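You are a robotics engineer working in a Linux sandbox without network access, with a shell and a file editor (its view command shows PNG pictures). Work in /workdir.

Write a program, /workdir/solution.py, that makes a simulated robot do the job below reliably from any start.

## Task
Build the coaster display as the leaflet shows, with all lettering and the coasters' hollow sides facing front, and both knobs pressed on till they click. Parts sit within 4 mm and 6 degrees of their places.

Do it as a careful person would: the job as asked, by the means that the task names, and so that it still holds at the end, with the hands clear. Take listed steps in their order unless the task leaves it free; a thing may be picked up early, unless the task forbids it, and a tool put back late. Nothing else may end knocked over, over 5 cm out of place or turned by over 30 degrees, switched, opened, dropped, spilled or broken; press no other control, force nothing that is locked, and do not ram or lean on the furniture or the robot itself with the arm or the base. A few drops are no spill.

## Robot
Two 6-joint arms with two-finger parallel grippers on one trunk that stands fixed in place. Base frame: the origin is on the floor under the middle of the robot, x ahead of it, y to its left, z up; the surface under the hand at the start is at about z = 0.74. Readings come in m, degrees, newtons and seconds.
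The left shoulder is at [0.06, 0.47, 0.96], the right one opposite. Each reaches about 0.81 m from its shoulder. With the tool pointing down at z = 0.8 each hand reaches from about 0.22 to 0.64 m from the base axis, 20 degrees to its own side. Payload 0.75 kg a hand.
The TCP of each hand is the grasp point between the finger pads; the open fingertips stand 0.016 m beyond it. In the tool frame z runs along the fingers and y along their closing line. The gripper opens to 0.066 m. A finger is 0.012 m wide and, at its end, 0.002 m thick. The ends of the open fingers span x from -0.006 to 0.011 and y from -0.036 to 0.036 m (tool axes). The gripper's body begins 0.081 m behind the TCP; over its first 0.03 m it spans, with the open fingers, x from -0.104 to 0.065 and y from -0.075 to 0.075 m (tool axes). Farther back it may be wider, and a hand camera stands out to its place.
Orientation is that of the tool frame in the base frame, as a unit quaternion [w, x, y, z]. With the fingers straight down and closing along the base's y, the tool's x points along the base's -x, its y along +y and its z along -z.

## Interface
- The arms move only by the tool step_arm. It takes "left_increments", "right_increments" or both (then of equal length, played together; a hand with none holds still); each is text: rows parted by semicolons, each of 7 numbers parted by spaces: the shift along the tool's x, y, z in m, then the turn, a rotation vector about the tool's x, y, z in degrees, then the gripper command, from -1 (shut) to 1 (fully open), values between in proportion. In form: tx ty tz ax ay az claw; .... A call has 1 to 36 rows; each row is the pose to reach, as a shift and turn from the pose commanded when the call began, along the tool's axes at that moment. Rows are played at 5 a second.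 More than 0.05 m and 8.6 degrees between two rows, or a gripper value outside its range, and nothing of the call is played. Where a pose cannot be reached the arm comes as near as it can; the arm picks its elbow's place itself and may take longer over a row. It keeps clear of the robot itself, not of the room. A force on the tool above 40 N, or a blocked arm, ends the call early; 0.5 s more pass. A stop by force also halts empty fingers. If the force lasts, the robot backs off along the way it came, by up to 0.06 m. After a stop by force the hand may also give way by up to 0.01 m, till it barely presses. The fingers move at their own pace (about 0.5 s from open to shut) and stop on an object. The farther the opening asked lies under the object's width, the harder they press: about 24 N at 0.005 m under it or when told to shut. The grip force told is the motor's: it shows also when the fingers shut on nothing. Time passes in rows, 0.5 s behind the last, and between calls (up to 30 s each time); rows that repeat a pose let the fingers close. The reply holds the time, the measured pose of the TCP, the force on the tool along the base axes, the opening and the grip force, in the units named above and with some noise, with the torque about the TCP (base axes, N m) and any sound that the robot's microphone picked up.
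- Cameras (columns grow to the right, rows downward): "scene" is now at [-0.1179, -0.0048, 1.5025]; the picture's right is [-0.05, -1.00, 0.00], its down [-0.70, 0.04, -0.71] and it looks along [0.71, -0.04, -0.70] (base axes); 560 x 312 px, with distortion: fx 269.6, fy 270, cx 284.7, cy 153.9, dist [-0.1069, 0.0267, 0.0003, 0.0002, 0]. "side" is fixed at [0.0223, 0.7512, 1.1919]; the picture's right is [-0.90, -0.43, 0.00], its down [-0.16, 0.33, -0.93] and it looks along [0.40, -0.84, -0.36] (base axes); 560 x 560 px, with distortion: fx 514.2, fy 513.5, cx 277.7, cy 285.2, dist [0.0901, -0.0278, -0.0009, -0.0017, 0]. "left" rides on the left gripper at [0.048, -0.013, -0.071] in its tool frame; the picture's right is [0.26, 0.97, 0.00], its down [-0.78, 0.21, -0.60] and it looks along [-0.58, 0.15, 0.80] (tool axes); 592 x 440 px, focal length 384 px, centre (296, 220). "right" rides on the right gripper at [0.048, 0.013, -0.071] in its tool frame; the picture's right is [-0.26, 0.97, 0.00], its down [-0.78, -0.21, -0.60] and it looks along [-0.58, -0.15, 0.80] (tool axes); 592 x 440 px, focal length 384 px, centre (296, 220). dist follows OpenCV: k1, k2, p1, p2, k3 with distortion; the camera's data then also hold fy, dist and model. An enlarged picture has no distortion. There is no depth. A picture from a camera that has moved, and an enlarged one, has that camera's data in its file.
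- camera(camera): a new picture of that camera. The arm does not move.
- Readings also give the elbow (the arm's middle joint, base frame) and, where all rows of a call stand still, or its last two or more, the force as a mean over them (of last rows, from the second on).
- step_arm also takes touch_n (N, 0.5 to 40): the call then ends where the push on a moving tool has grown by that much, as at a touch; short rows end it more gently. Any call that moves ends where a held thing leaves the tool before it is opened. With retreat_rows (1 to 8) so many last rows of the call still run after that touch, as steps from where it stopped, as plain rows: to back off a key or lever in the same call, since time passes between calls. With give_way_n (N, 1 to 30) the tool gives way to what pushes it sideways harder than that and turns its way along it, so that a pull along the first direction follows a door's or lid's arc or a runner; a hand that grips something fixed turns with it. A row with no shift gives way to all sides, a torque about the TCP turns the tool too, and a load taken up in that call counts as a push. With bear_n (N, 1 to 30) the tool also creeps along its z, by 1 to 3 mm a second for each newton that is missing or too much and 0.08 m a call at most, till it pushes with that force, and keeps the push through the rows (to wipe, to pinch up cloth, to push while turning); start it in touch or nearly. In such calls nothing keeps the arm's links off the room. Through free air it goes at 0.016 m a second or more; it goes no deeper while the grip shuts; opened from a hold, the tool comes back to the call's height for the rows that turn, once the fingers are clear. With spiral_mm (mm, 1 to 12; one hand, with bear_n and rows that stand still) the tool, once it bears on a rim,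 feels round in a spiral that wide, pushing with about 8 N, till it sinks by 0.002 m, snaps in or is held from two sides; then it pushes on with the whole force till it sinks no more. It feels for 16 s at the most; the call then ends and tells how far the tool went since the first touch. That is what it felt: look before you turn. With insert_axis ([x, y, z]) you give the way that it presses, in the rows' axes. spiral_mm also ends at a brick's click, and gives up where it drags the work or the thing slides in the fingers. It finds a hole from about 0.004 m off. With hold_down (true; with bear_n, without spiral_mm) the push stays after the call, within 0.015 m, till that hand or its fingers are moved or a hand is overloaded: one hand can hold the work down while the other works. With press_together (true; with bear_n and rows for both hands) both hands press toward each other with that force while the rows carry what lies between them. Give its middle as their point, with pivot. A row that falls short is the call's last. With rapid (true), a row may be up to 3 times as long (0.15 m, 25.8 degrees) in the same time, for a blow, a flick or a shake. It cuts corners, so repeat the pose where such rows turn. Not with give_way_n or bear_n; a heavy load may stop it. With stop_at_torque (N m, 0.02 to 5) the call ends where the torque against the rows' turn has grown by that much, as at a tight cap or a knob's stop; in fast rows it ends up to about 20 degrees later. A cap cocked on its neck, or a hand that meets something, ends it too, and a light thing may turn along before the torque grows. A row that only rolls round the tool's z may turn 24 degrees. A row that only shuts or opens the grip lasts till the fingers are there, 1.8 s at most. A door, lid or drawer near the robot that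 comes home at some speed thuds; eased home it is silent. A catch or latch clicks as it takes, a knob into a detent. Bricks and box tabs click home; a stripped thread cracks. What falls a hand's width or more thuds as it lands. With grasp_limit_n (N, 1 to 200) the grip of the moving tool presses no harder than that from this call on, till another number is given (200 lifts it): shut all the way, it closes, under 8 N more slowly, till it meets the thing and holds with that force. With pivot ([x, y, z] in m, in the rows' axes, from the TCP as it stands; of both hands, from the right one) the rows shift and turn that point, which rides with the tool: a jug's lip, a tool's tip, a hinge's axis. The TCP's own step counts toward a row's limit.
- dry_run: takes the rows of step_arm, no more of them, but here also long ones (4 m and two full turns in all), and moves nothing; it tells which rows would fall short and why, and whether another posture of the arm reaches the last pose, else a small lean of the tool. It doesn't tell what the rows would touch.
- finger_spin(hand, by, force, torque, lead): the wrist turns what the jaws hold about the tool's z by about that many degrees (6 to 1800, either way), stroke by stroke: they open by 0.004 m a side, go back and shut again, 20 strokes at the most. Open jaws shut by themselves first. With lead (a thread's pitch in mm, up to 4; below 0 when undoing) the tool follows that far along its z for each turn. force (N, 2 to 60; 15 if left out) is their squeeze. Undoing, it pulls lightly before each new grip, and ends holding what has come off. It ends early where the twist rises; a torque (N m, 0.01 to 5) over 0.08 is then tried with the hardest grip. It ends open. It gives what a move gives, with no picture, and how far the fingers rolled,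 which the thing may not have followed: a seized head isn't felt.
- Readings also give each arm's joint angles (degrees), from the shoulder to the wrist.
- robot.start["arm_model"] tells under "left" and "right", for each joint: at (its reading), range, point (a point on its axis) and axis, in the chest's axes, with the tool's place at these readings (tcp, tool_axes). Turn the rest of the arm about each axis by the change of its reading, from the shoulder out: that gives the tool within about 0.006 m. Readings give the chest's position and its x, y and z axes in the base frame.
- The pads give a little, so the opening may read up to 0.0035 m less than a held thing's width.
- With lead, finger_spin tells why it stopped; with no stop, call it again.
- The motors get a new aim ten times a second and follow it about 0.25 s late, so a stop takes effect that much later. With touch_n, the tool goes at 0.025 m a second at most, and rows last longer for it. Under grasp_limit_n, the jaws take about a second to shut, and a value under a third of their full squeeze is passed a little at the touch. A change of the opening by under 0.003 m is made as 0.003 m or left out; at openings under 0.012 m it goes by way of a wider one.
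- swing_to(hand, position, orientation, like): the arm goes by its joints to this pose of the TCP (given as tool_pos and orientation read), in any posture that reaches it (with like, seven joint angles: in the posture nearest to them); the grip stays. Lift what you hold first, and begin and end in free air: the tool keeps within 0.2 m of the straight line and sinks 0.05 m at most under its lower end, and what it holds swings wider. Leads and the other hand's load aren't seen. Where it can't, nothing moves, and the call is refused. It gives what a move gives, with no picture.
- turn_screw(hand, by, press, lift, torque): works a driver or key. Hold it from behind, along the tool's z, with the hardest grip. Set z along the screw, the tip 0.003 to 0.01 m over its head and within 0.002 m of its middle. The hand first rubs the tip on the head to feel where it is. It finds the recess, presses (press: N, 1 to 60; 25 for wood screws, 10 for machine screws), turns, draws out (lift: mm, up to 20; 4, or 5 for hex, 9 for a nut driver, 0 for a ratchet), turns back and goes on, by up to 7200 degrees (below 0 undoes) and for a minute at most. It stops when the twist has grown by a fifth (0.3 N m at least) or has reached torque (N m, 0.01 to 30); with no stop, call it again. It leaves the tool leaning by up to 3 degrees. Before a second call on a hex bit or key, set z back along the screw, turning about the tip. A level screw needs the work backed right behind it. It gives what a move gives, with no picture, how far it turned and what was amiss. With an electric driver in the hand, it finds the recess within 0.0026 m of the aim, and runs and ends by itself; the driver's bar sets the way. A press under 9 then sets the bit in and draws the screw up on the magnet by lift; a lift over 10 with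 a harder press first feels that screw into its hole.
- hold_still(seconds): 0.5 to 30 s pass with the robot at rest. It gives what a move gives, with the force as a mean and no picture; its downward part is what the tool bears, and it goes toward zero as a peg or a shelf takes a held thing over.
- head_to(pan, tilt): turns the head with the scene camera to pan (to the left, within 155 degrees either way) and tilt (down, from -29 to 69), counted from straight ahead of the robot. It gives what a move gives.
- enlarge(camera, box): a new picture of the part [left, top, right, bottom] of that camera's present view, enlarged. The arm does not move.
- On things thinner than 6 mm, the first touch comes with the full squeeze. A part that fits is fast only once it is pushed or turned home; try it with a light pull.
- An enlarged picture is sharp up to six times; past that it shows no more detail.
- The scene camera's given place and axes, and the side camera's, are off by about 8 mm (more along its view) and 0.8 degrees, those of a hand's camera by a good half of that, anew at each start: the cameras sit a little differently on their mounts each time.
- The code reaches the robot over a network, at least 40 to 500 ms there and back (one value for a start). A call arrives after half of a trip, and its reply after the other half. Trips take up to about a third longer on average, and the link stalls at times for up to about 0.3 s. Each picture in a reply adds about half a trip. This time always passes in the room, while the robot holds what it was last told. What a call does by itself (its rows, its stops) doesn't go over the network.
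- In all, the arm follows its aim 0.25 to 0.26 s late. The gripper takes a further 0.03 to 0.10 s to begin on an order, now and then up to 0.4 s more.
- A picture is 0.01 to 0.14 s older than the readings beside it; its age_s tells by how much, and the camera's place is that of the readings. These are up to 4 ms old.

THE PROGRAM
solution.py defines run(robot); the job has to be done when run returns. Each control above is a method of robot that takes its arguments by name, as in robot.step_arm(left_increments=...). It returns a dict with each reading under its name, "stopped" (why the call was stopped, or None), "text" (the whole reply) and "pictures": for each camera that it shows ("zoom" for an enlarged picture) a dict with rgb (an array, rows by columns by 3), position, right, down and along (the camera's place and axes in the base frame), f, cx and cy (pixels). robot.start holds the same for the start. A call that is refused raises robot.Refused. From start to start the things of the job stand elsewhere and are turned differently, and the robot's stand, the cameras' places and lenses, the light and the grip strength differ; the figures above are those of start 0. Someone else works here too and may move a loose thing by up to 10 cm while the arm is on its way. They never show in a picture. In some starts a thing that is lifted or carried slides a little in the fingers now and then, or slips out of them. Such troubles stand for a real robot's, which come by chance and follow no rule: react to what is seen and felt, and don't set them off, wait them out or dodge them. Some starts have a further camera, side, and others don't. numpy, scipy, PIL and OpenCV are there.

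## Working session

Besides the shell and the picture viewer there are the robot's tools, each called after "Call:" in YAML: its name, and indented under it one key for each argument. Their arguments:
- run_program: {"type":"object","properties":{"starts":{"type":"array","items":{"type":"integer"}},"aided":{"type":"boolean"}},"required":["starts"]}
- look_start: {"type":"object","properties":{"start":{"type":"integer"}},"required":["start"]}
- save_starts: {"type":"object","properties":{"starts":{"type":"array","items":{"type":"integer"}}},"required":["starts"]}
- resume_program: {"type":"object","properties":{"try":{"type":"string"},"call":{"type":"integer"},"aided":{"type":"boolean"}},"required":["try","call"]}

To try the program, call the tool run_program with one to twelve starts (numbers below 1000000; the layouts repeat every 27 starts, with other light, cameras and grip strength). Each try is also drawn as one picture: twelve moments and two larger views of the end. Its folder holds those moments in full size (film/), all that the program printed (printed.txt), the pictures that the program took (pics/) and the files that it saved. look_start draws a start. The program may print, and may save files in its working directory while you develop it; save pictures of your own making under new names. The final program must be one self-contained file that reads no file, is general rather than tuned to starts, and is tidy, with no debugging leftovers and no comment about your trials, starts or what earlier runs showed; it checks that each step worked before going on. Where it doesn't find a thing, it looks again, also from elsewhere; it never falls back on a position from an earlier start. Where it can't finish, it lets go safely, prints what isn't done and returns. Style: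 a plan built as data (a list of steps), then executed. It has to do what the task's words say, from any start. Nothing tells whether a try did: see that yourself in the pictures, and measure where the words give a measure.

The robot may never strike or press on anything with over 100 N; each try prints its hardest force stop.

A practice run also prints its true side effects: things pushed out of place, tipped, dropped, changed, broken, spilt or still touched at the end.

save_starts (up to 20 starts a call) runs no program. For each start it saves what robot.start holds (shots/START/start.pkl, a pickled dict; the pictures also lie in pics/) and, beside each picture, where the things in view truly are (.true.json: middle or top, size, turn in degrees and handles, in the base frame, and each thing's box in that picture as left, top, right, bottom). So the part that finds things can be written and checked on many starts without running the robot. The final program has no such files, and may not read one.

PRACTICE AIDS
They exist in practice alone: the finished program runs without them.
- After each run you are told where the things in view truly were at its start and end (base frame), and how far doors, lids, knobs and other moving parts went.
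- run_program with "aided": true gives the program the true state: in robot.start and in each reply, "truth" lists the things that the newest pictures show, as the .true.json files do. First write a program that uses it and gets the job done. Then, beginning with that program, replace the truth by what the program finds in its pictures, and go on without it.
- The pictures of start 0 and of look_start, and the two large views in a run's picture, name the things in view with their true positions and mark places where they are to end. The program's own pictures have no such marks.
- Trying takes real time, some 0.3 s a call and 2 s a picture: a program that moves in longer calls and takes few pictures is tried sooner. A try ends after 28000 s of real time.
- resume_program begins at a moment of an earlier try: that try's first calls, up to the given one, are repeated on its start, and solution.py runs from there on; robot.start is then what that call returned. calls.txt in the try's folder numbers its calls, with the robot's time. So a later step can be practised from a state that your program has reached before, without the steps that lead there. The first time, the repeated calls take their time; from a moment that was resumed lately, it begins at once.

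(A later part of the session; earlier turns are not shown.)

```bash
cd /workdir && cat src/50_bench.py src/60_paths.py
```

```text
# ---------------------------------------------------------------------------
# The model of the bench, and how it is kept up to date
# ---------------------------------------------------------------------------

class Bench:
    """All things on the table, and the cameras that watch them."""

    def __init__(self, machine):
        self.machine, self.arms = machine, machine.arms
        self.things = {}
        self.lens = self.head = self.white = self.table = None

    def __getitem__(self, name):
        return self.things[name]

    def add(self, name, kind, shape, T):
        self.things[name] = Body(shape, T, name, kind, self.things.get("board"))
        return self.things[name]

    def scene(self):
        """Everything that can hide something, with held parts where their hands are."""
        for arm in self.arms:
            if arm.held:
                arm.held.T = arm.tool() @ arm.in_hand
        return [*self.things.values(), *(body for arm in self.arms for body in arm.bodies())]

    # Pictures

    def turn_head(self, pan, tilt):
        self.machine.call("head_to", pan=pan, tilt=tilt)
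        self.lens = self.machine.call("camera", camera="scene")["pictures"]["scene"]
        self.head = stated_pose(self.lens)

    def zoom(self, points, margin=0.025):
        """An enlarged picture of the head camera that takes in these points."""
        lens = self.lens
        local = carry(inv(self.head), points)
        rays = local[:, :2] / local[:, 2:]
        squared = np.minimum((rays * rays).sum(1, keepdims=True), 1.5)
        k1, k2 = lens.get("dist", (0, 0))[:2]
        pixels = lens["f"] * rays * (1 + k1 * squared + k2 * squared ** 2) + [lens["cx"], lens["cy"]]
        size = np.array(lens["rgb"].shape[1::-1])
        extent = np.ptp(pixels, axis=0) + 2 * margin * lens["f"] / local[:, 2].mean()
        half = size * np.clip((extent / size).max(), 1 / 6, 1) / 2
        middle = np.clip((pixels.min(0) + pixels.max(0)) / 2, half, size - half)
        box = [int(round(value)) for value in (*(middle - half), *(middle + half))]
        picture = self.machine.call("enlarge", camera="scene", box=box)["pictures"]["zoom"]
        if self.white is None:
            self.white = white_of(picture["rgb"])
        return View(picture, self.head, self.white)

    def hand_view(self, arm):
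        picture = self.machine.call("camera", camera=arm.side)["pictures"][arm.side]
        arm.read_picture(picture)
        if arm.white is None:
            arm.white = white_of(picture["rgb"])
        return View(picture, arm.tool() @ arm.mount, arm.white)

    def overview(self):
        """Enlarged pictures that cover the board and the table beside it."""
        board = self["board"].T
        return [self.zoom(carry(board, block((x - 90, x + 90), (y - 160, y + 160), (0, 50)) * MM))
                for x in (-90, 100) for y in (-300, 0, 300)]

    # Finding things

    def search(self, views, body, centre, reach, turn, bodies=None):
        """Finds an upright body within reach (mm) and turn (degrees) of a place; gives its score."""
        others = [other for other in self.scene() if other.kind == ""]
        start, results = body.T, []
        for yaw in span(turn, 12):
            body.T = pose(np.r_[centre[:2], start[2, 3]], Z * (heading(start) + yaw * DEG))
            motions = flat_motions(body.T[:3, 3], reach, 5, min(turn, 4.5), 3)
            motion, score = sweep(views, [body], others, motions)
            results.append((score, motion @ body.T))
        score, body.T = max(results, key=lambda result: result[0])
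        motion, score = sweep(views, [body], others,
                              flat_motions(body.T[:3, 3], (8, 8), 1.5, min(turn, 3), 0.5))
        body.T = motion @ body.T
        return score

    def survey(self):
        """Finds the board and all parts, and calibrates the head camera on them."""
        top = TABLE_TOP / MM + BOARD_THICKNESS
        board = self.add("board", "board", BOARD, at(450, 0, top))
        wide = [self.zoom(block((200, 720), (-560, 560), (top, top + 60)) * MM)]
        if self.search(wide, board, board.T[:3, 3], (140, 160), 12) < 0.2:
            raise Failed("the work board is not in sight")
        fit(wide, [board], self.scene(), [Free([board], board.T, (20, 20, 0), (0, 0, 2)),
                                          Free(wide, self.head, 8, 0.8)], 6)
        self.head = wide[0].T
        views = self.overview()
        self.name_racked_parts(views)
        wide = [self.zoom(board.points, 0.05)]
        for name, shape, height in (("riser", RISER, 0), ("sign", SIGN, 0)):
            body = self.add(name, name, shape, board.T @ at(z=height))
            self.search(wide, body, board.middle, (200, 130), 24)
        self.find_plinth(wide)
        self.find_knobs(wide)
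        for reach in (10, 5):
            self.adjust(views, [Free(views, self.head, 8, 0.8)], reach)
            self.head = views[0].T
        self.read_sign(views)
        self.table = Body(SURROUNDINGS, board.T)
        return views

    def adjust(self, views, frees, reach):
        """Fits all resting things, and the given frees, to the views."""
        board, *parts = self.things.values()
        frees = [*frees, Free([board, *parts], board.T, (10, 10, 0), (0, 0, 1)), *map(self.play_of, parts)]
        return fit(views, self.things.values(), self.scene(), frees, reach)

    def look(self, arm, part, goal=None, reach=8):
        """Corrects the arm, the part that it handles and the bench, from two fresh pictures.

        Returns how well the part's outline then agrees with them.
        """
        view = self.hand_view(arm)
        scene = self.scene()
        points = part.points if goal is None else np.vstack([part.points, carry(goal, part.shape.points)])
        views = [view, self.zoom(points)]
        frees = [Free([arm, view] + [arm.held] * bool(arm.held), arm.tool(), 1, 0.2),
                 Free(self.pile(self["board"]), self["board"].T, (1.5, 1.5, 0), (0, 0, 0.2)),
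                 Free(self.pile(self["plinth"]), self["plinth"].T, (1, 1, 0.1), (0.02, 0.02, 0.2)),
                 self.play_in_hand(arm) if part is arm.held else self.play_of(part)]
        if part.kind == "knob":
            frees += [self.play_of(self[f"post {number}"]) for number in (1, 2)]
        fit(views, self.things.values(), scene, frees, reach)
        if arm.held:
            arm.in_hand = inv(arm.tool()) @ arm.held.T
        return agreement(views, part, scene)

    def play_in_hand(self, arm):
        """How far a held part may be from where the model has it: most of all along the pads."""
        part, tool = arm.held, arm.tool()
        frame = shifted(part.T, tool[:3, 3] - part.T[:3, 3])
        closing = abs(tool[:3, 1] @ frame[:3, :3])
        return Free([part], frame, 2 - 1.5 * closing, (1.5 + 2.5 * closing) * (1 - KINDS[part.kind].axis))

    def pile(self, body):
        """A body and all that rests on it."""
        return [body] + [upper for other in self.things.values() if other.base is body
                         for upper in self.pile(other)]

    def play_of(self, body):
        """How far a resting body may be from where the model has it."""
        shift, turn = {
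            "coaster": ((1, 2, 0.3), (0, 1, 0.5)), "tile": ((1, 1, 0.3), (0.2, 2, 1)),
            "post": ((0.7, 0.7, 0.3), (1, 1, 0)), "knob": ((5, 5, 0), 0),
            "plinth": ((5, 5, 0.2), (0.02, 0.02, 2))}.get(body.kind, ((5, 5, 0), (0, 0, 2)))
        return Free([body], body.T, shift, turn)

    def name_racked_parts(self, views):
        """Tells by their paint which coaster and which tile stands in which slot."""
        board = self["board"].T
        for kind, shape_of, paints, slots in (("coaster", coaster_shape, COLOURS, COASTER_RACK),
                                              ("tile", tile_shape, ("black", "white"), TILE_RACK)):
            parts = [self.add(f"{paint} {kind}", kind, shape_of(paint), board @ slot)
                     for paint, slot in zip(paints, slots)]
            scores = np.zeros((len(slots), len(slots)))
            for place, stand_in in enumerate(parts):
                for line in outlines(views, [stand_in], self.scene()):
                    pixels = (line.pixels(stand_in.T) - 6 * line.normals)[None]
                    scores[:, place] += [read_at(line.view.likeness(p), pixels).sum() for p in paints]
            order = max(itertools.permutations(range(len(slots))),
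                        key=lambda order: scores[range(len(slots)), order].sum())
            for part, place in zip(parts, order):
                part.T = board @ slots[place]
        for number, slot in enumerate(POST_STAND, 1):
            self.add(f"post {number}", "post", POST, board @ slot)

    def read_sign(self, views):
        """Turns the sign's model round if its lettering is not on the side toward the robot."""
        sign = self["sign"]
        face = carry(sign.T, grid([-10], span(110, 1), np.arange(12, 29)) * MM)
        levels = []
        for view in views:
            seen = face[view.shows(face) & ~hidden(view.T[:3, 3], face, self.scene())]
            if len(seen):
                levels.extend(read_at(view.image.min(2), view.project(seen)[0][None])[0])
        dark, light = np.percentile(levels, (15, 90))
        if light < 1.6 * dark + 0.03:
            sign.T = sign.T @ at(yaw=180)

    def find_plinth(self, views):
        board, results = self["board"], []
        plinth = self.add("plinth", "plinth", PLINTH, board.T)
        for yaw in (0, 180):
            plinth.T = board.T @ at(z=PLINTH_HEIGHT, yaw=yaw)
            results.append((self.search(views, plinth, (board.T @ at(60))[:3, 3], (160, 90), 12),
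                            plinth.T))
        plinth.T = max(results, key=lambda result: result[0])[1]

    def find_knobs(self, views):
        board = self["board"]
        for number in (1, 2):
            knob = self.add(f"knob {number}", "knob", KNOB, board.T)
            self.search(views, knob, (board.T @ at(0, 330))[:3, 3], (150, 200), 0)
            for view in views:
                centre = view.project(knob.middle)[0]
                cv2.circle(view.likeness("pink"), tuple(int(c) for c in centre), 9, 0, -1)
        first, second = self["knob 1"], self["knob 2"]
        first.T, second.T = sorted((first.T, second.T), key=lambda T: T[1, 3])


# ---------------------------------------------------------------------------
# Clear paths
# ---------------------------------------------------------------------------

ROBOT_PLATE = Shape([(None, block((-300, 205), (-650, 650), (700, 840)))])
SURROUNDINGS = Shape([(None, block((-220, 600), (-800, 800), (-60, -BOARD_THICKNESS))),
                      (None, block((245, 450), (-330, 330), (-BOARD_THICKNESS, 280)))])


def skin(shape, spacing=0.008):
    """Points all over the edges of a shape."""
    counts = (norm(shape.b - shape.a) / spacing).astype(int) + 2
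    points = np.vstack([np.linspace(a, b, n) for a, b, n in zip(shape.a, shape.b, counts)])
    return points[np.unique((points / spacing * 1.5).round(), axis=0, return_index=True)[1]]


class Space:
    """Where one arm, and what it holds, may be."""

    def __init__(self, bench, arm, ignore=(), opening=None, alone=False):
        self.arm = arm
        self.opening = arm.opening if opening is None else opening
        self.load = np.zeros((0, 3))
        if arm.held and not alone:
            self.load, ignore = carry(arm.in_hand, skin(arm.held.shape)), (arm.held, *ignore)
        bench.scene()
        self.obstacles = [body for body in bench.things.values() if body not in ignore]
        self.obstacles += [Body(ROBOT_PLATE, np.eye(4)), bench.table]
        if not alone:
            self.obstacles += [body for other in bench.arms if other is not arm for body in other.bodies()]

    def gaps(self, q):
        """The least gap to anything, for each row of joint angles."""
        centres, radii = self.arm.balls(q, self.opening)
        centres = np.hstack([centres, carry(self.arm.tool(q), self.load)])
        return clearance(centres, np.r_[radii, np.zeros(len(self.load))], self.obstacles)

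    def route(self, goal, margin=0.03):
        """Joint angles that lead from where the arm is to the goal, clear of everything."""
        start = self.arm.q
        ends = self.arm.tool(np.array([start, goal]))[:, :3, 3]
        end_gaps = self.gaps(np.array([start, goal]))

        def clear(a, b):
            q = paced([[a, b]], 0.012)[0]
            away = norm(self.arm.tool(q)[:, None, :3, 3] - ends)
            wanted = np.minimum(margin, (end_gaps - 0.3 * abs(end_gaps) - 1 * MM + 0.2 * away).min(1))
            return all((self.gaps(q[part]) >= wanted[part]).all()
                       for part in (slice(3, None, 6), slice(None)) if len(q[part]))

        def escapes(q):
            """Ways out of an end, straight up or back, each as a list that starts at the end."""
            tool = self.arm.tool(q)
            outs = self.arm.solve(np.array([shifted(tool @ at(z=-back), Z * up * MM) for back, up in (
                (0, 40), (0, 90), (0, 150), (50, 0), (50, 70), (100, 0))]))
            return [[q]] + [[q, out] for out in outs
                            if joint_room(out) > 0 and abs(out - q).max() < 1 and clear(q, out)]

        def length(way):
            return norm(np.diff(way, axis=0)).sum()

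        if clear(start, goal):
            return [goal]
        trees = [escapes(start), escapes(goal)]
        for first, last in sorted(itertools.product(*trees), key=lambda two: length(two[0] + two[1][::-1])):
            if clear(first[-1], last[-1]):
                return first[1:] + last[::-1]
        random = np.random.default_rng(0)
        for turn in range(1200):
            sample = random.uniform(JOINT_LOW, JOINT_HIGH)
            sample += random.uniform(0, 0.8) * (random.choice([start, goal, HOME]) - sample)
            branch = min(trees[turn % 2], key=lambda way: norm(way[-1] - sample))
            node = branch[-1] + (sample - branch[-1]) * min(1, 0.6 / norm(sample - branch[-1]))
            if clear(branch[-1], node):
                trees[turn % 2].append(branch + [node])
                other = min(trees[1 - turn % 2], key=lambda way: norm(way[-1] - node))
                if clear(node, other[-1]):
                    way = (branch + [node] + other[::-1])[::-1 if turn % 2 else 1]
                    for index in range(len(way) - 2, 0, -1):
                        if clear(way[index - 1], way[index + 1]):
                            del way[index]
                    return way[1:]
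        print('goal', goal.tolist(), end_gaps)
        raise Failed(f"the {self.arm.side} arm has no clear way")


def travel(bench, arm, goal):
    """Takes an arm to these joint angles by a clear way."""
    arm.set_errors(arm.errors)
    way = Space(bench, arm).route(goal)
    bench.machine.play({arm: np.array(way) - JOINT_SAG}, 0.03 if arm.held else 0.045)


def viewpoints(bench, arm, count):
    """Joint angles, unlike one another, from which the hand camera sees the plinth."""
    random = np.random.default_rng(1)
    side, plinth = SIDES[arm.side], bench["plinth"]
    target = plinth.middle + random.uniform(-1, 1, (3000, 3)) * [0.05, 0.08, 0] + Y * side * 0.05
    eye = random.uniform([0.26, -0.05, 0.96], [0.58, 0.36, 1.12], (3000, 3)) * [1, side, 1]
    along = unit(target - eye)
    right = unit(np.cross(random.normal(size=(3000, 3)), along))
    cameras = pose(eye)
    cameras[:, :3, :3] = np.stack([right, np.cross(along, right), along], -1)
    q = arm.solve(cameras @ pose(turn=-X * 12 * DEG) @ inv(arm.mount))
    q = q[(joint_room(q) > 5 * DEG) & (arm.tool(q)[:, 2, 2] < -0.25)]
    q = q[Space(bench, arm).gaps(q) > 0.039]
    weights = np.array([3, 2, 2, 1, 1.5, 0.7])
    chosen = [q[norm((q - arm.q) * weights).argmin()]]
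    while len(chosen) < count:
        chosen.append(q[norm((q[:, None] - chosen) * weights).min(1).argmax()])
    tour = [chosen.pop(0)]
    while chosen:
        tour.append(chosen.pop(norm(np.array(chosen) - tour[-1]).argmin()))
    return tour


def sight_bench(bench, arm):
    """Views of the bench from many postures of an arm, which is calibrated roughly on the way."""
    things, shots = list(bench.things.values()), []
    for q in viewpoints(bench, arm, 12):
        travel(bench, arm, q)
        view = bench.hand_view(arm)
        reach = 9 if len(shots) < 3 else 3
        turns = grid(span(reach, 0.5), span(reach, 0.5), span(reach * 0.7, 2)) * DEG
        motion, _ = sweep([view], things, bench.scene(), view.T @ pose(turn=turns) @ inv(view.T), 3)
        view.T = inv(motion) @ view.T
        for pixels in (14, 6):
            covariance = fit([view], things, bench.scene(), [Free([view], view.T, 15, 3)], pixels)
        if agreement([view], bench["plinth"], bench.scene()) > 0.45:
            view.covariance, view.q = covariance, arm.q
            shots.append(view)
            arm.calibrate(shots)
    travel(bench, arm, HOME)
    if len(shots) < 6:
        raise Failed(f"the {arm.side} hand camera did not see the bench well enough")
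    return shots


def calibrate(bench):
    """Finds the errors of the arms and of the head camera, in one fit to many pictures."""
    shots = {arm: sight_bench(bench, arm) for arm in bench.arms}
    views, overview = [view for some in shots.values() for view in some], bench.overview()
    for reach in (5, 4):
        frees = [Free([view], view.T, 5, 1) for view in views] + [Free(overview, overview[0].T, 5, 0.5)]
        bench.adjust(views + overview, frees, reach)
    bench.head = overview[0].T
    for arm in bench.arms:
        arm.calibrate(shots[arm])
```

```bash
cd /workdir && cat src/70_choice.py src/80_skills.py src/90_plan.py
```

```text
# ---------------------------------------------------------------------------
# Choosing hands, grasps and resting places
# ---------------------------------------------------------------------------

BACK_OFF = at(z=-45)
HOVER = 18 * MM


def strain(arm, tools):
    """How awkward these tool poses are for an arm; infinite where it cannot take them."""
    q = arm.solve(tools)
    room = joint_room(q)
    stretch = np.maximum(0, 1 - (q[..., 2] - JOINT_LOW[2]) / (35 * DEG))
    camera_level = 1 + (tools @ arm.mount)[..., 2, 2]
    cost = (3 * stretch ** 2 + 2 * np.maximum(0, 1 - room / (15 * DEG)) ** 2
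            + 0.6 * (1 + tools[..., 2, 2]) + 0.6 * camera_level ** 2)
    return np.where(room > 0, cost, np.inf)


def visit_costs(bench, arm, kind, tools, ignore):
    """The cost of taking or leaving a part with the tool at each of these poses."""
    stages = np.array([tools, tools @ BACK_OFF, shifted(tools, Z * (kind.sink * MM + HOVER))])
    cost, q = strain(arm, stages).max(0), arm.solve(stages)
    cost[abs(q - q[0]).max((0, -1)) > 50 * DEG] = np.inf
    fine = np.isfinite(cost)
    if fine.any():
        around = Space(bench, arm, ignore, kind.gap, alone=True)
        gap = np.min([around.gaps(stage[fine]) for stage in q], axis=0)
        cost[fine] += np.where(gap > 2 * MM, 3 * np.maximum(0, 1 - gap / (12 * MM)) ** 2, np.inf)
    return cost


@dataclass
class Place:
    """A pose on a base, and how deep (m) a part goes in to get there."""
    base: Body
    seat: np.ndarray
    sink: float = 0.0

    @property
    def T(self):
        return self.base.T @ self.seat


@dataclass
class Carry:
    """A way to bring a part to a place: the arm, and its hold on the part at the start."""
    cost: float = np.inf
    arm: Arm = None
    hold: np.ndarray = None
    place: Place = None


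def cheapest(ways):
    return min(ways, key=lambda way: way.cost, default=Carry())


def best_carry(bench, part, start, place, ignore=()):
    kind, ways = KINDS[part.kind], []
    for arm in bench.arms:
        take = visit_costs(bench, arm, kind, start @ kind.holds, [part])
        if np.isfinite(take).any():
            leave = visit_costs(bench, arm, kind, place.T @ kind.holds, [part, *ignore])
            total = take + leave.min(1, keepdims=True)
            ways.append(Carry(total.min(), arm, kind.holds.reshape(-1, 4, 4)[total.argmin()], place))
    return cheapest(ways)


def is_free(bench, part, place):
    """Whether a part would stand in a place with room between it and all other things."""
    margin = 3 * MM if place.sink else 15 * MM
    points = carry(place.T, skin(part.shape))
    points[:, 2] = np.maximum(points[:, 2], points[:, 2].min() + place.sink + margin + 10 * MM)
    others = [body for body in bench.things.values() if body is not part]
    return clearance(points[None], np.zeros(len(points)), others)[0] > margin


def best_stopover(bench, part, spots, place, ignore=()):
    """The carry to that one of the free spots from which the part gets on best to its place."""
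    ways = [best_carry(bench, part, part.T, spot) for spot in spots if is_free(bench, part, spot)]
    for way in ways:
        if np.isfinite(way.cost):
            way.cost += best_carry(bench, part, way.place.T, place, ignore).cost
    return cheapest(ways)


def best_handle(bench, arm, goal):
    """A handle of the plinth on an arm's own side, and a hold on it that serves up to the goal."""
    plinth, options = bench["plinth"], []
    stages = between(plinth.T, goal, np.linspace(0, 1, 4))
    outward = plinth.T[:3, 1] * np.sign(plinth.T[1, 1]) * SIDES[arm.side]
    for rank, handle in enumerate(HANDLES):
        holds = handle.holds.reshape(-1, 4, 4)
        cost = np.max([visit_costs(bench, arm, handle, T @ holds, [plinth]) for T in stages], axis=0)
        q = arm.solve(stages[:, None] @ holds)
        cost[abs(np.diff(q, axis=0)).max((0, 2)) > 25 * DEG] = np.inf
        centres, radii = arm.balls(q[0], handle.gap)
        cost[((centres - plinth.middle) @ outward - radii).min(1) < 8 * MM] = np.inf
        cost += 1.5 * (rank + abs(holds[:, 1, 1]))
        options.append((cost.min(), handle, holds[cost.argmin()]))
    print(arm.side, [float(round(c, 1)) for c, _, h in options])
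    cost, handle, hold = min(options, key=lambda option: option[0])
    if not np.isfinite(cost):
        raise Failed(f"the {arm.side} hand cannot reach the plinth")
    return handle, hold


# ---------------------------------------------------------------------------
# Skills
# ---------------------------------------------------------------------------

SEEN = 0.4


def make_room(bench, arm):
    for other in bench.arms:
        if other is not arm and abs(other.q - HOME).max() > 5 * DEG:
            travel(bench, other, HOME)


def reach_for(bench, arm, part, kind, hold):
    """Brings the open fingers to either side of a part."""
    machine = bench.machine
    machine.grip([arm], kind.gap)
    travel(bench, arm, arm.solve(part.T @ hold @ BACK_OFF))
    if bench.look(arm, part, reach=12) < SEEN:
        raise Failed(f"the {part.name} is not where it was")
    machine.glide(arm, part.T @ hold @ at(z=-28), 0.004)
    for short in (23, 18, 13, 8, 4, 1, 0):
        machine.creep(arm, part.T @ hold @ at(z=-short), 0.3)


def take(bench, part, way):
    """Grips a part and lifts it clear."""
    machine, arm, kind = bench.machine, way.arm, KINDS[part.kind]
    make_room(bench, arm)
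    reach_for(bench, arm, part, kind, way.hold)
    machine.grip([arm], 0)
    print('  grip', arm.opening, mmdeg(inv(part.T @ way.hold) @ arm.tool()))
    if abs(arm.opening / MM - kind.width + 1.5) > 4.5:
        raise Failed(f"the fingers did not close on the {part.name}")
    arm.held, arm.in_hand, part.base = part, inv(arm.tool()) @ part.T, None
    lifted = shifted(arm.tool(), Z * (kind.sink * MM + HOVER))
    machine.glide(arm, lifted, 0.005)
    bench.look(arm, part)
    check_hold(arm)


def tool_for(arm, goal):
    """The tool's pose that puts the held part at a goal."""
    return goal @ inv(arm.in_hand)


class Lowering:
    """Brings a held part down into a place, by sight and by touch."""

    def __init__(self, bench, arm, place):
        self.bench, self.machine, self.arm, self.part = bench, bench.machine, arm, arm.held
        kind = KINDS[self.part.kind]
        cost = visit_costs(bench, arm, kind, tool_for(arm, place.T @ kind.turns), [self.part])
        if not np.isfinite(cost).any():
            raise Failed(f"the {arm.side} hand cannot bring the {self.part.name} to its place")
        self.place = Place(place.base, place.seat @ kind.turns[cost.argmin()], place.sink)

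    def above(self, height):
        return shifted(tool_for(self.arm, self.place.T), Z * height)

    def offset(self):
        return (self.arm.tool() @ self.arm.in_hand - self.place.T)[:3, 3]

    def watch(self):
        self.bench.look(self.arm, self.part, self.place.T)
        check_hold(self.arm)

    def show(self, tag):
        print('  ', tag, mmdeg(inv(self.place.T) @ self.arm.tool() @ self.arm.in_hand), self.arm.force)

    def approach(self):
        """Comes to just above the place, and returns the height last aimed at."""
        arm, sink = self.arm, self.place.sink
        travel(self.bench, arm, arm.solve(self.above(sink + HOVER + 12 * MM)))
        self.watch()
        self.machine.glide(arm, self.above(sink + HOVER), 0.003)
        level, watched = sink + HOVER, False
        while self.offset()[2] > sink + 4 * MM and level > sink - 10 * MM:
            level -= 3 * MM
            self.machine.creep(arm, self.above(level))
            if not watched and self.offset()[2] < sink + 11 * MM:
                watched = True
                self.watch()
        self.show('entry')
        return level

    def sink(self, level, enough):
        """Goes down till the part rests no higher than enough; wiggles it where it catches."""
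        arm, wiggles, stalls = self.arm, 0, 0
        while wiggles < 5 and level > -25 * MM:
            before = self.offset()[2]
            level -= 7 * MM if 6 * MM < before < self.place.sink - 8 * MM else 3 * MM
            self.machine.creep(arm, self.above(level), 0)
            self.show('%.0f' % (level / MM))
            stalls = stalls + 1 if self.offset()[2] > before - 1.2 * MM else 0
            while (stalls > 2 or stalls and arm.force[2] > 5) and wiggles < 5:
                before = self.offset()[2]
                if before < enough:
                    return True
                wiggles += 1
                toward = np.clip(-1000 * self.offset(), -2, 2) * [1, 1, 0]
                circle = ring(1.5 + 0.6 * wiggles, -wiggles / 2, sides=8) + toward
                self.machine.push(arm, self.above(level), [*circle, 0 * Z])
                self.show('wiggle')
                stalls *= self.offset()[2] > before - 1.5 * MM
        return self.offset()[2] < enough

    def press(self):
        """Pushes down ever harder till a click is heard."""
        for force in (5, 10, 15, 20, 25, 30):
            self.machine.push(self.arm, self.above(0), [-Z * force] * 2)
            self.show('press %d %s' % (force, 'click' in self.machine.heard))
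            if "click" in self.machine.heard:
                return True
        return False


def check_hold(arm):
    if arm.opening < (KINDS[arm.held.kind].width - 5) * MM:
        part, arm.held = arm.held, None
        raise Failed(f"the {part.name} slipped out of the fingers")


def let_go(bench, arm, place):
    """Opens the fingers, draws them back and checks that the part has stayed in its place."""
    machine, part = bench.machine, arm.held
    machine.relax([arm])
    machine.grip([arm], KINDS[part.kind].gap)
    arm.held, part.base, part.T = None, place.base, place.T
    machine.glide(arm, arm.tool() @ BACK_OFF, 0.008)
    seen = bench.look(arm, part)
    print('  left', seen, mmdeg(inv(place.T) @ part.T))
    if seen < SEEN:
        raise Failed(f"the {part.name} did not stay in its place")


def put(bench, arm, place):
    """Sets the held part into a place; a knob on a post is pressed till it clicks."""
    snaps = place.base.kind == "post"
    for _ in range(3):
        lowering = Lowering(bench, arm, place)
        bench.machine.heard = ""
        home = lowering.sink(lowering.approach(), 7 * MM if snaps else 2.5 * MM)
        if home and snaps:
            home = lowering.press()
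        lowering.watch()
        lowering.show('seen')
        if home and lowering.offset()[2] < 4 * MM:
            return let_go(bench, arm, lowering.place)
        bench.machine.relax([arm])
        bench.machine.glide(arm, shifted(arm.tool(), Z * (place.sink + HOVER - lowering.offset()[2])), 0.004)
    raise Failed(f"the {arm.held.name} does not go in")


def move(bench, part, way):
    if not np.isfinite(way.cost):
        raise Failed(f"no hand can move the {part.name}")
    print(part.name, way.arm.side, '%.2f' % way.cost, len(bench.machine.robot.log))
    take(bench, part, way)
    put(bench, way.arm, way.place)


def slide_plinth(bench, goal):
    """Slides the plinth to a goal with both hands, which take part of its weight."""
    machine, plinth = bench.machine, bench["plinth"]
    handles = {arm: best_handle(bench, arm, goal) for arm in bench.arms}
    make_room(bench, bench.arms[0])
    for arm, (handle, hold) in handles.items():
        reach_for(bench, arm, plinth, handle, hold)
    machine.grip(bench.arms, 0)
    print([arm.opening for arm in bench.arms])
    holds = {arm: inv(plinth.T) @ arm.tool() for arm in bench.arms}
    pulls = {arm: Z * 5.0 for arm in bench.arms}
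    start = plinth.T
    for _ in range(40):
        left = twist(inv(plinth.T) @ goal)
        if norm(left[:2]) < 10 * MM:
            break
        target = between(plinth.T, goal, min(1, 0.015 / norm(left[:2])))
        machine.play({arm: [arm.solve(target @ holds[arm]) - JOINT_SAG + arm.yielding(pulls[arm])]
                      for arm in bench.arms}, 0.006)
        for arm in bench.arms:
            miss = (target @ holds[arm] - arm.tool())[:3, 3] * [1, 1, 0]
            pull = pulls[arm] * [0.9, 0.9, 1] + 200 * miss
            pulls[arm] = pull * min(1, 22 / norm(pull))
        now, then = (np.array([tool[:3, 3] for tool in tools]) for tools in (
            [arm.tool() for arm in bench.arms], [start @ hold for hold in holds.values()]))
        (x, y, _), (u, v, _) = now[0] - now[1], then[0] - then[1]
        plinth.T = (pose(now.mean(0) * [1, 1, 0], Z * (np.arctan2(y, x) - np.arctan2(v, u)))
                    @ pose(-then.mean(0) * [1, 1, 0]) @ start)
    machine.relax(bench.arms)
    for arm, (handle, _) in handles.items():
        machine.grip([arm], handle.gap)
        machine.glide(arm, arm.tool() @ BACK_OFF, 0.008)
    print('  slid', [float(bench.look(arm, plinth, reach=20)) for arm in bench.arms], mmdeg(inv(goal) @ plinth.T))


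# ---------------------------------------------------------------------------
# The steps
# ---------------------------------------------------------------------------

def building_site(bench):
    """Where on the board the plinth is within easy reach of both hands."""
    board = bench["board"]
    x, y = board.T[:2, 3] / MM
    turned = abs(heading(bench["plinth"].T)) > np.pi / 2
    return Place(board, at(max(-100, 360 - x), np.clip(-y, -35, 35), PLINTH_HEIGHT, 180 * turned))


def place_of(bench, name):
    """The place of a part in the display; post 1 and knob 1 go on the robot's right."""
    plinth, (kind, *number) = bench["plinth"], name.split()
    sink = KINDS[bench[name].kind].sink * MM
    if kind == "knob":
        return Place(bench[f"post {number[0]}"], inv(SEATS["post 1"]) @ SEATS["knob 1"], sink)
    if kind == "post" and plinth.T[1, 1] < 0:
        name = f"post {3 - int(number[0])}"
    return Place(plinth, SEATS[name], sink)


def find_things(bench):
    for arm in bench.arms:
        bench.machine.swing(arm, HOME)
    bench.turn_head(0, 52)
    bench.survey()


def set_aside(bench, name):
    """Moves a part out of the plinth's way, if it is in it."""
    part, plinth, site = bench[name], bench["plinth"], building_site(bench)
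    points = carry(part.T, skin(part.shape))
    sweep_of_plinth = [Body(PLINTH, T) for T in between(plinth.T, site.T, np.linspace(0, 1, 5))]
    if clearance(points[None], np.zeros(len(points)), sweep_of_plinth)[0] > (0.012 if part.kind == "knob" else 0.039):
        return
    if part.kind == "knob":
        spots = [Place(bench["board"], at(x, y)) for x in (0, 45) for y in (290, 330, 370)]
        way = cheapest(best_carry(bench, part, part.T, spot) for spot in spots if is_free(bench, part, spot))
    else:
        spots = [Place(bench.table, at(10, side * y, -BOARD_THICKNESS, yaw))
                 for side in (1, -1) for y in (445, 505) for yaw in (90, -90)]
        later = Place(site.base, site.seat @ SEATS[name])
        way = best_stopover(bench, part, spots, later, [plinth, bench["riser"], bench["sign"]])
    move(bench, part, way)


def draw_plinth_near(bench):
    slide_plinth(bench, building_site(bench).T)


def stopovers(bench, part):
    """Places on the display where one hand can leave a part for the other."""
    if part.kind == "knob":
        front = -44 if bench["plinth"].T[0, 0] > 0 else 95
        return [Place(bench["plinth"], at(front, y, 0 if front < 0 else -PLINTH_HEIGHT))
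                for y in (-178, -140, -105, 105, 140, 178)]
    return [place_of(bench, other.name) for other in bench.things.values()
            if other.kind == part.kind and other is not part]


def mount(bench, name):
    """Puts a part in its place in the display, by way of the other hand if that is far easier."""
    part, place = bench[name], place_of(bench, name)
    way = best_carry(bench, part, part.T, place)
    if way.cost > 2.5:
        detour = best_stopover(bench, part, stopovers(bench, part), place)
        if detour.cost + 1 < way.cost:
            move(bench, part, detour)
            way = best_carry(bench, part, part.T, place)
    move(bench, part, way)


def withdraw(bench):
    for arm in bench.arms:
        travel(bench, arm, HOME)


PLAN = [
    (find_things,),
    (calibrate,),
    (set_aside, "sign", "riser", "knob 1", "knob 2"),
    (draw_plinth_near,),
    (mount, "riser"),
    (mount, "post 1", "post 2"),
    (mount, "black tile", "white tile"),
    (mount, "purple coaster", "blue coaster", "green coaster"),
    (mount, "yellow coaster", "orange coaster", "red coaster"),
    (mount, "sign"),
    (mount, "knob 1", "knob 2"),
    (withdraw,),
]


def execute(bench):
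    for action, *names in PLAN:
        if action is mount and bench[names[0]].kind != "knob":
            source = np.mean([bench[name].T[1, 3] for name in names])
            names.sort(key=lambda name: -abs(place_of(bench, name).T[1, 3] - source))
        for arguments in [[name] for name in names] or [[]]:
            action(bench, *arguments)


def run(robot):
    execute(Bench(Machine(robot)))
```

```bash
cd /workdir && cat dev/debug.py dev/t3.py dev/build.sh dev/looks.py dev/replay.py dev/fake.py; tail -60 runs/019_start1/log.txt
```

```text
# ======================= development hooks =======================
import pickle, time, os
np.set_printoptions(precision=2, suppress=True, linewidth=170)
def overlay(view, bodies, scene, sc=2):
    im = (np.clip(view.image[..., ::-1], 0, 1.25) * 204).astype('u1')
    im = cv2.resize(im, None, fx=sc, fy=sc, interpolation=cv2.INTER_CUBIC)
    for line in outlines([view], bodies, scene, 4):
        off, w = line.edges(3)
        for u, o, k in zip(line.pixels(line.body.T), off, w):
            col = (255, 255, 0) if k > .2 and abs(o) < 1.3 else (255, 0, 255)
            cv2.circle(im, tuple(np.round(((u + .5) * sc - .5) * 8).astype(int)), 6, col, -1, cv2.LINE_AA, 3)
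    return im
def sheet(name, ims, cols=3):
    H = max(i.shape[0] for i in ims); W = max(i.shape[1] for i in ims)
    ims = [cv2.copyMakeBorder(i, 0, H - i.shape[0], 0, W - i.shape[1], 0) for i in ims]
    ims += [ims[0] * 0] * (-len(ims) % cols)
    cv2.imwrite(name, np.vstack([np.hstack(ims[i:i + cols]) for i in range(0, len(ims), cols)]), [cv2.IMWRITE_JPEG_QUALITY, 88] if name.endswith('jpg') else [])
def mmdeg(T): return twist(T) / np.repeat([MM, DEG], 3)
KEYS = {'plinth': 'plinth', 'riser': 'riser', 'sign': 'header', 'board': 'board', 'post': 'sign post', 'knob': 'knob'}
def truth_error(bench, truth, names=None):
    tb = [t for t in truth if 'board' in t['name']]
    if not tb: return 'no board'
    tb = tb[0]; B = pose([*tb['centre'][:2], .749], Z * np.radians(tb['yaw'] + 90)); out = []
    for n, b in bench.things.items():
        if names and n not in names: continue
        key = KEYS.get(b.kind) or (n.split()[0] + (' display' if b.kind == 'coaster' else ' price'))
        mine = carry(inv(bench['board'].T), b.middle[None])[0]
        c = [carry(inv(B), np.array([t['centre']]))[0] for t in truth if key in t['name']]
        if c and n != 'board':
            e = min((mine - x for x in c), key=norm) / MM
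            out.append('%s(%.0f %.0f %.0f)' % (n.replace(' ', '')[:6], *e))
    return ' '.join(out)
class Recorder:
    def __init__(s, robot): s.r = robot; s.start = robot.start; s.Refused = robot.Refused; s.log = []; s.truth = robot.start.get('truth'); s.t = 0
    def __getattr__(s, name):
        def f(**k):
            r = getattr(s.r, name)(**k); s.log.append((name, k, r))
            s.t = r.get('t', s.t)
            if r.get('truth'): s.truth = r['truth']
            return r
        return f
    def save(s): pickle.dump((s.start, s.log), open('rec.pkl', 'wb'))
LOOKS = []
def trace():
    old_fit, old_look = fit, Bench.look
    last = {}
    def f(views, *a, **k):
        last['v'] = views; return old_fit(views, *a, **k)
    globals()['fit'] = f
    def look(self, arm, part, *a, **k):
        before = part.T.copy(); A = arm.T.copy(); tool = arm.tool()
        r = old_look(self, arm, part, *a, **k)
        n = len(LOOKS)
        print('   look', n, part.name, '%.2f' % r, 'part', mmdeg(inv(before) @ part.T), 'arm', (arm.tool() - tool)[:3, 3] / MM)
        ims = [overlay(v, self.things.values(), self.scene(), 1) for v in last['v']]
        ims = [cv2.resize(i, None, fx=330 / i.shape[0], fy=330 / i.shape[0], interpolation=cv2.INTER_AREA) for i in ims]
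        im = np.hstack(ims); cv2.putText(im, '%d %s %.2f' % (n, part.name, r), (4, 16), 0, .55, (0, 255, 0), 2)
        LOOKS.append(cv2.imencode('.jpg', im, [cv2.IMWRITE_JPEG_QUALITY, 92])[1])
        return r
    Bench.look = look
def dump(b):
    pickle.dump(LOOKS, open('looks.pkl', 'wb'))
    pickle.dump(state_of(b), open('state.pkl', 'wb'))
def state_of(b):
    return dict(table=b.table.T, head=b.head, white=b.white, things=[(x.name, x.kind, x.T, x.base and x.base.name) for x in b.things.values()],
                arms=[{**{k: v for k, v in vars(a).items()}, 'held': a.held and a.held.name} for a in b.arms])
def restore(b, st):
    b.head, b.white, b.table = st['head'], st['white'], Body(SURROUNDINGS, st['table'])
    for n, k, T, base in st['things']:
        b.add(n, k, coaster_shape(n.split()[0]) if k == 'coaster' else tile_shape(n.split()[0]) if k == 'tile' else globals()[k.upper()], T)
    for n, k, T, base in st['things']: b[n].base = b.things.get(base)
    for a, d in zip(b.arms, st['arms']): vars(a).update(d); a.held = a.held and b[a.held]
def run(robot):
    R = Recorder(robot); trace(); b = Bench(Machine(R))
    out = open('log.txt', 'w'); real = print
    def log(*a):
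        real(*a, file=out); out.flush()
        if not str(a[0]).startswith(' '): LINES.append(' '.join(map(str, a)))
    globals()['print'] = log; LINES = []
    try: execute(b)
    except Failed as f: print('FAILED', f)
    finally: R.save(); dump(b); real(*LINES[-2:], sep=' | ')
#!/bin/bash
cd /workdir
cat src/*.py > solution.py
for f in "$@"; do cat dev/$f.py >> solution.py; done
python -m py_compile solution.py && wc -l solution.py; rm -rf __pycache__
import sys,glob,pickle,cv2,numpy as np
# usage: looks.py run i j k ...
L=pickle.load(open(glob.glob(f'/workdir/runs/{sys.argv[1]}*/looks.pkl')[0],'rb'))
ims=[cv2.imdecode(L[int(i)],1) for i in sys.argv[2:]]
W=max(i.shape[1] for i in ims); ims=[cv2.copyMakeBorder(i,0,0,0,W-i.shape[1],0) for i in ims]
c=2 if len(ims)>3 else 1
ims+=[ims[0]*0]*(-len(ims)%c)
cv2.imwrite('/workdir/dev/a.png',np.vstack([np.hstack(ims[i:i+c]) for i in range(0,len(ims),c)]))
import pickle,sys,glob
exec(''.join(open(f).read() for f in sorted(glob.glob('/workdir/src/*.py')))+open('/workdir/dev/debug.py').read())
def load(run): return pickle.load(open(glob.glob(f'/workdir/runs/{run}*/rec.pkl')[0],'rb'))
class Replay:
    class Refused(Exception): pass
    def __init__(s,run): s.start,s.log=load(run); s.i=0
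    def __getattr__(s,name):
        def f(**k):
            n,kk,r=s.log[s.i]; s.i+=1
            assert n==name,(n,name,s.i)
            return r
        return f
def joint_history(run):
    """yields (side, aims of the call, q read after)"""
    start,log=load(run); arms={s:Arm(s,start) for s in SIDES}
    for n,k,r in log:
        if 'left_tool_pos' in r:
            for a in arms.values(): a.read(r)
        if n=='swing_to':
            a=arms[k['hand']]; a.aim=np.delete(k['like'],2)*DEG*a.signs
        if n=='step_arm':
            for s,a in arms.items():
                if s+'_increments' in k:
                    rows=np.array([[float(v) for v in x.split()] for x in k[s+'_increments'].split(';')])
                    aims=inverse(forward(a.aim)@untwist(rows[:,:6]*np.repeat([1,DEG],3))); old=a.aim; a.aim=aims[-1]
                    yield s,old,aims,a.q.copy(),r
def bench_of(run):
    R=Replay(run);b=Bench(Machine(R));restore(b,pickle.load(open(glob.glob(f'/workdir/runs/{run}*/state.pkl')[0],'rb')));return b
exec(open('/workdir/dev/replay.py').read())
sys.path.insert(0,'/workdir/dev')
from lay import layout
def fake(s):
    class R: start=pickle.load(open(f'/workdir/shots/{s}/start.pkl','rb'))
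    m=Machine(R);b=Bench(m);T=layout(s)
    for a in m.arms: a.q=HOME.copy()
    def P(t,z,flip=0): return pose([*t['centre'][:2],z],Z*np.radians((t['yaw']+180)%180-90+180*flip))
    B=b.add('board','board',BOARD,P(T['coaster display work board'][0],.749)).T
    b.add('plinth','plinth',PLINTH,P(T['terrazzo display plinth'][0],.791,s%27 in(14,26)))
    b.add('riser','riser',RISER,P(T['slotted oak riser'][0],.749))
    b.add('sign','sign',SIGN,P(T['header sign'][0],.749,s%27 in(5,6,19,20,23,24)))
    for c,sl in zip(('green','orange','purple','yellow','red','blue'),COASTER_RACK): b.add(c+' coaster','coaster',coaster_shape(c),B@sl)
    for c,sl in zip(('black','white'),TILE_RACK): b.add(c+' tile','tile',tile_shape(c),B@sl)
    for i,sl in enumerate(POST_STAND): b.add(f'post {i+1}','post',POST,B@sl)
    for i,t in enumerate(sorted(T['post knob'],key=lambda t:t['centre'][1])): b.add(f'knob {i+1}','knob',KNOB,P(t,.749 if (inv(B)@P(t,0))[1,3]<.4 else .74))
    b.table=Body(SURROUNDINGS,B)
    return b
green coaster right 0.03 559
   look 64 green coaster 0.89 part [-0.08 -0.73 -0.25 -0.    0.63  0.07] arm [-0.68 -1.42  0.93]
  grip 0.0067 [-0.77  0.23  0.82 -0.07 -0.21  0.13]
   look 65 green coaster 0.77 part [-5.49 -1.64 36.05 -0.26  3.43  0.41] arm [-0.48 -0.87  0.29]
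   look 66 green coaster 0.97 part [ 83.77 222.    85.41  -0.05  -1.85   1.71] arm [-0.45 -1.41  0.11]
   look 67 green coaster 0.98 part [  3.47  -2.25 -17.84   0.17  -1.33  -0.7 ] arm [-0.45 -0.65  0.73]
   entry [ 1.4  -0.52 21.47  0.37 -0.76  0.01] [-1.1 -1.3 -0.8]
   12 [ 1.25 -0.72 17.98  0.33 -0.72  0.  ] [-1.3 -1.  -0.4]
   9 [ 0.65  0.02 16.67  0.35 -0.72  0.01] [0.8 0.1 2.7]
   6 [ 0.31  0.42 12.96  0.4  -0.64  0.09] [0.5 1.3 0.5]
   3 [ 0.26  0.61  9.95  0.39 -0.64  0.2 ] [ 0.8  0.2 -0.2]
   -4 [ 0.34  0.55  3.42  0.44 -0.58  0.11] [-1.  -0.3  1. ]
   -7 [ 0.51  0.66  0.15  0.47 -0.62  0.1 ] [-0.6 -0.9  2.7]
   -10 [ 0.98  0.7   0.06  0.57 -0.72  0.15] [1.1 0.1 7.4]
   look 68 green coaster 0.96 part [  1.51   2.04 -28.46   0.58  -0.78   0.08] arm [-0.7  -0.98 -0.4 ]
   seen [ 0.25 -0.28 -0.05  0.44 -0.65  0.04] [1.1 0.1 7.4]
   look 69 green coaster 0.94 part [ 0.55  2.38 -0.12 -0.01 -0.04  0.06] arm [ 0.24 -0.53  2.02]
  left 0.94025165 [ 0.68  2.34 -0.15  0.   -0.04  0.11]
yellow coaster right 0.93 602
   look 70 yellow coaster 0.78 part [-0.13 -0.24 -0.29  0.    0.02 -0.35] arm [ 0.3  -1.48  0.64]
  grip 0.0067 [-0.59  1.94 -0.35 -0.5   0.05  0.06]
   look 71 yellow coaster 0.73 part [-8.33 -2.94 30.58 -0.79  4.73  0.31] arm [-0.25 -1.18  0.82]
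   look 72 yellow coaster 0.62 part [-124.63  413.84   35.76   20.04   -3.75    3.03] arm [-0.57 -0.95  0.12]
   look 73 yellow coaster 0.66 part [  2.39  -2.72 -15.38   0.23   0.21  -0.78] arm [-0.36 -0.93  1.35]
   entry [ 4.1  12.3  19.71  1.7  -0.96 -0.09] [ 0.4 -1.2 14.8]
   3 [ 4.14 12.9  19.48  1.99 -0.87  0.13] [-0.8 -1.6 15.9]
   wiggle [ 4.16 14.26 18.96  2.12 -0.86 -0.17] [-4.3 -4.9 14.6]
   wiggle [ 4.65 12.39 18.43  2.03 -0.93 -0.03] [-0.4 -1.  16. ]
   wiggle [ 4.95 10.09 17.52  1.52 -0.72 -0.31] [-4.6 -5.2 14. ]
   0 [ 4.95 10.5  17.3   1.61 -0.71 -0.16] [-2.  -4.6 16.5]
   wiggle [ 4.18 10.82 16.02  1.88 -0.76 -0.15] [-2.3 -1.3 15.2]
   wiggle [ 4.27 10.78 15.42  1.88 -0.93 -0.12] [-3.  -5.4 14.6]
   look 74 yellow coaster 0.61 part [  4.21   6.16 -10.31   2.16  -2.04  -0.32] arm [-0.29 -0.62  1.63]
   seen [ 3.51 13.87 20.15  1.79 -0.9  -0.17] [-3.  -5.4 14.6]
   look 75 yellow coaster 0.59 part [-4.32 -2.97 13.37 -2.28  2.21 -1.74] arm [-0.15 -0.99  2.01]
   look 76 yellow coaster 0.59 part [ 3.44  3.17 -4.35  2.8  -2.52  2.18] arm [-0.85 -1.1  -0.28]
   entry [ 3.56 14.3  23.91  1.98 -1.08  0.21] [-4.4 -6.  11.5]
   3 [ 3.79 14.99 23.56  2.21 -1.16  0.16] [-3.3 -5.7 15.6]
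   wiggle [ 3.21 15.95 23.16  2.4  -1.08  0.19] [-2.3 -4.2 13.3]
   wiggle [ 3.41 16.71 22.95  2.48 -1.1   0.05] [-2.9 -3.4 12.6]
   wiggle [ 3.88 16.76 22.65  2.59 -1.21  0.1 ] [ 0.7  1.8 14.5]
   wiggle [ 4.02 15.56 22.46  2.4  -1.1   0.04] [-3.2 -2.6 12.9]
   wiggle [ 4.63 14.41 21.79  2.32 -1.05 -0.26] [-2.2 -3.8 12.7]
   look 77 yellow coaster 0.58 part [ 3.33  3.86 -4.78  1.18 -0.95 -0.62] arm [-0.77 -0.83  0.45]
   seen [ 3.72 14.44 22.82  2.22 -1.48 -0.31] [-2.2 -3.8 12.7]
   look 78 yellow coaster 0.60 part [ 1.69  0.35 22.88 -6.26  1.41 -0.09] arm [-0.84 -0.6   0.87]
   look 79 yellow coaster 0.58 part [ -2.43  -0.92 -17.61   0.23  -0.59   0.9 ] arm [-0.08 -1.28  0.57]
   entry [ 1.8  13.74 26.01  2.17 -1.06  0.27] [-4.8 -6.4 17.9]
   3 [ 1.75 14.66 25.89  2.49 -1.16  0.25] [-3.4 -3.8 21.2]
   wiggle [ 1.47 14.81 25.17  2.28 -1.29  0.3 ] [-4.3 -6.9 20.3]
   wiggle [ 1.47 13.75 23.63  2.23 -0.96  0.13] [-5.8 -7.7 20. ]
   0 [ 1.22 14.22 23.51  2.26 -0.9   0.31] [-6.8 -8.9 21.9]
   wiggle [ 1.96 14.3  21.27  2.41 -1.23  0.31] [-3.5 -5.4 20.7]
   -3 [ 2.02 15.23 20.98  2.73 -1.44  0.44] [-1.6 -2.1 23. ]
   wiggle [ 0.65 14.45 19.23  2.53 -1.28  0.4 ] [-1.7 -1.8 23. ]
   -6 [ 0.39 15.07 19.21  2.63 -1.3   0.77] [-4.4 -3.6 23.5]
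   wiggle [ 4.81 10.01 16.39  2.15 -1.07 -0.17] [-5.7 -9.  21.1]
   look 80 yellow coaster 0.73 part [  6.77   6.35 -12.32   2.21  -2.66  -0.41] arm [-0.69  0.05  0.31]
   seen [ 5.58 12.78 16.3   2.1  -2.56 -0.15] [-5.7 -9.  21.1]
FAILED the yellow coaster does not go in
```

```bash
cd /workdir && python dev/looks.py 019 70 71 72 73 74 80; ls runs/019_start1 runs/019_start1/film
```

```text
runs/019_start1:
calls.txt
film
film.png
log.txt
looks.pkl
pics
printed.txt
rec.pkl
solution.py
state.pkl

runs/019_start1/film:
00_0s.png
01_35s.png
02_89s.png
03_166s.png
04_245s.png
05_344s.png
06_478s.png
07_660s.png
08_860s.png
09_1061s.png
10_1239s.png
11_1399s.png
```

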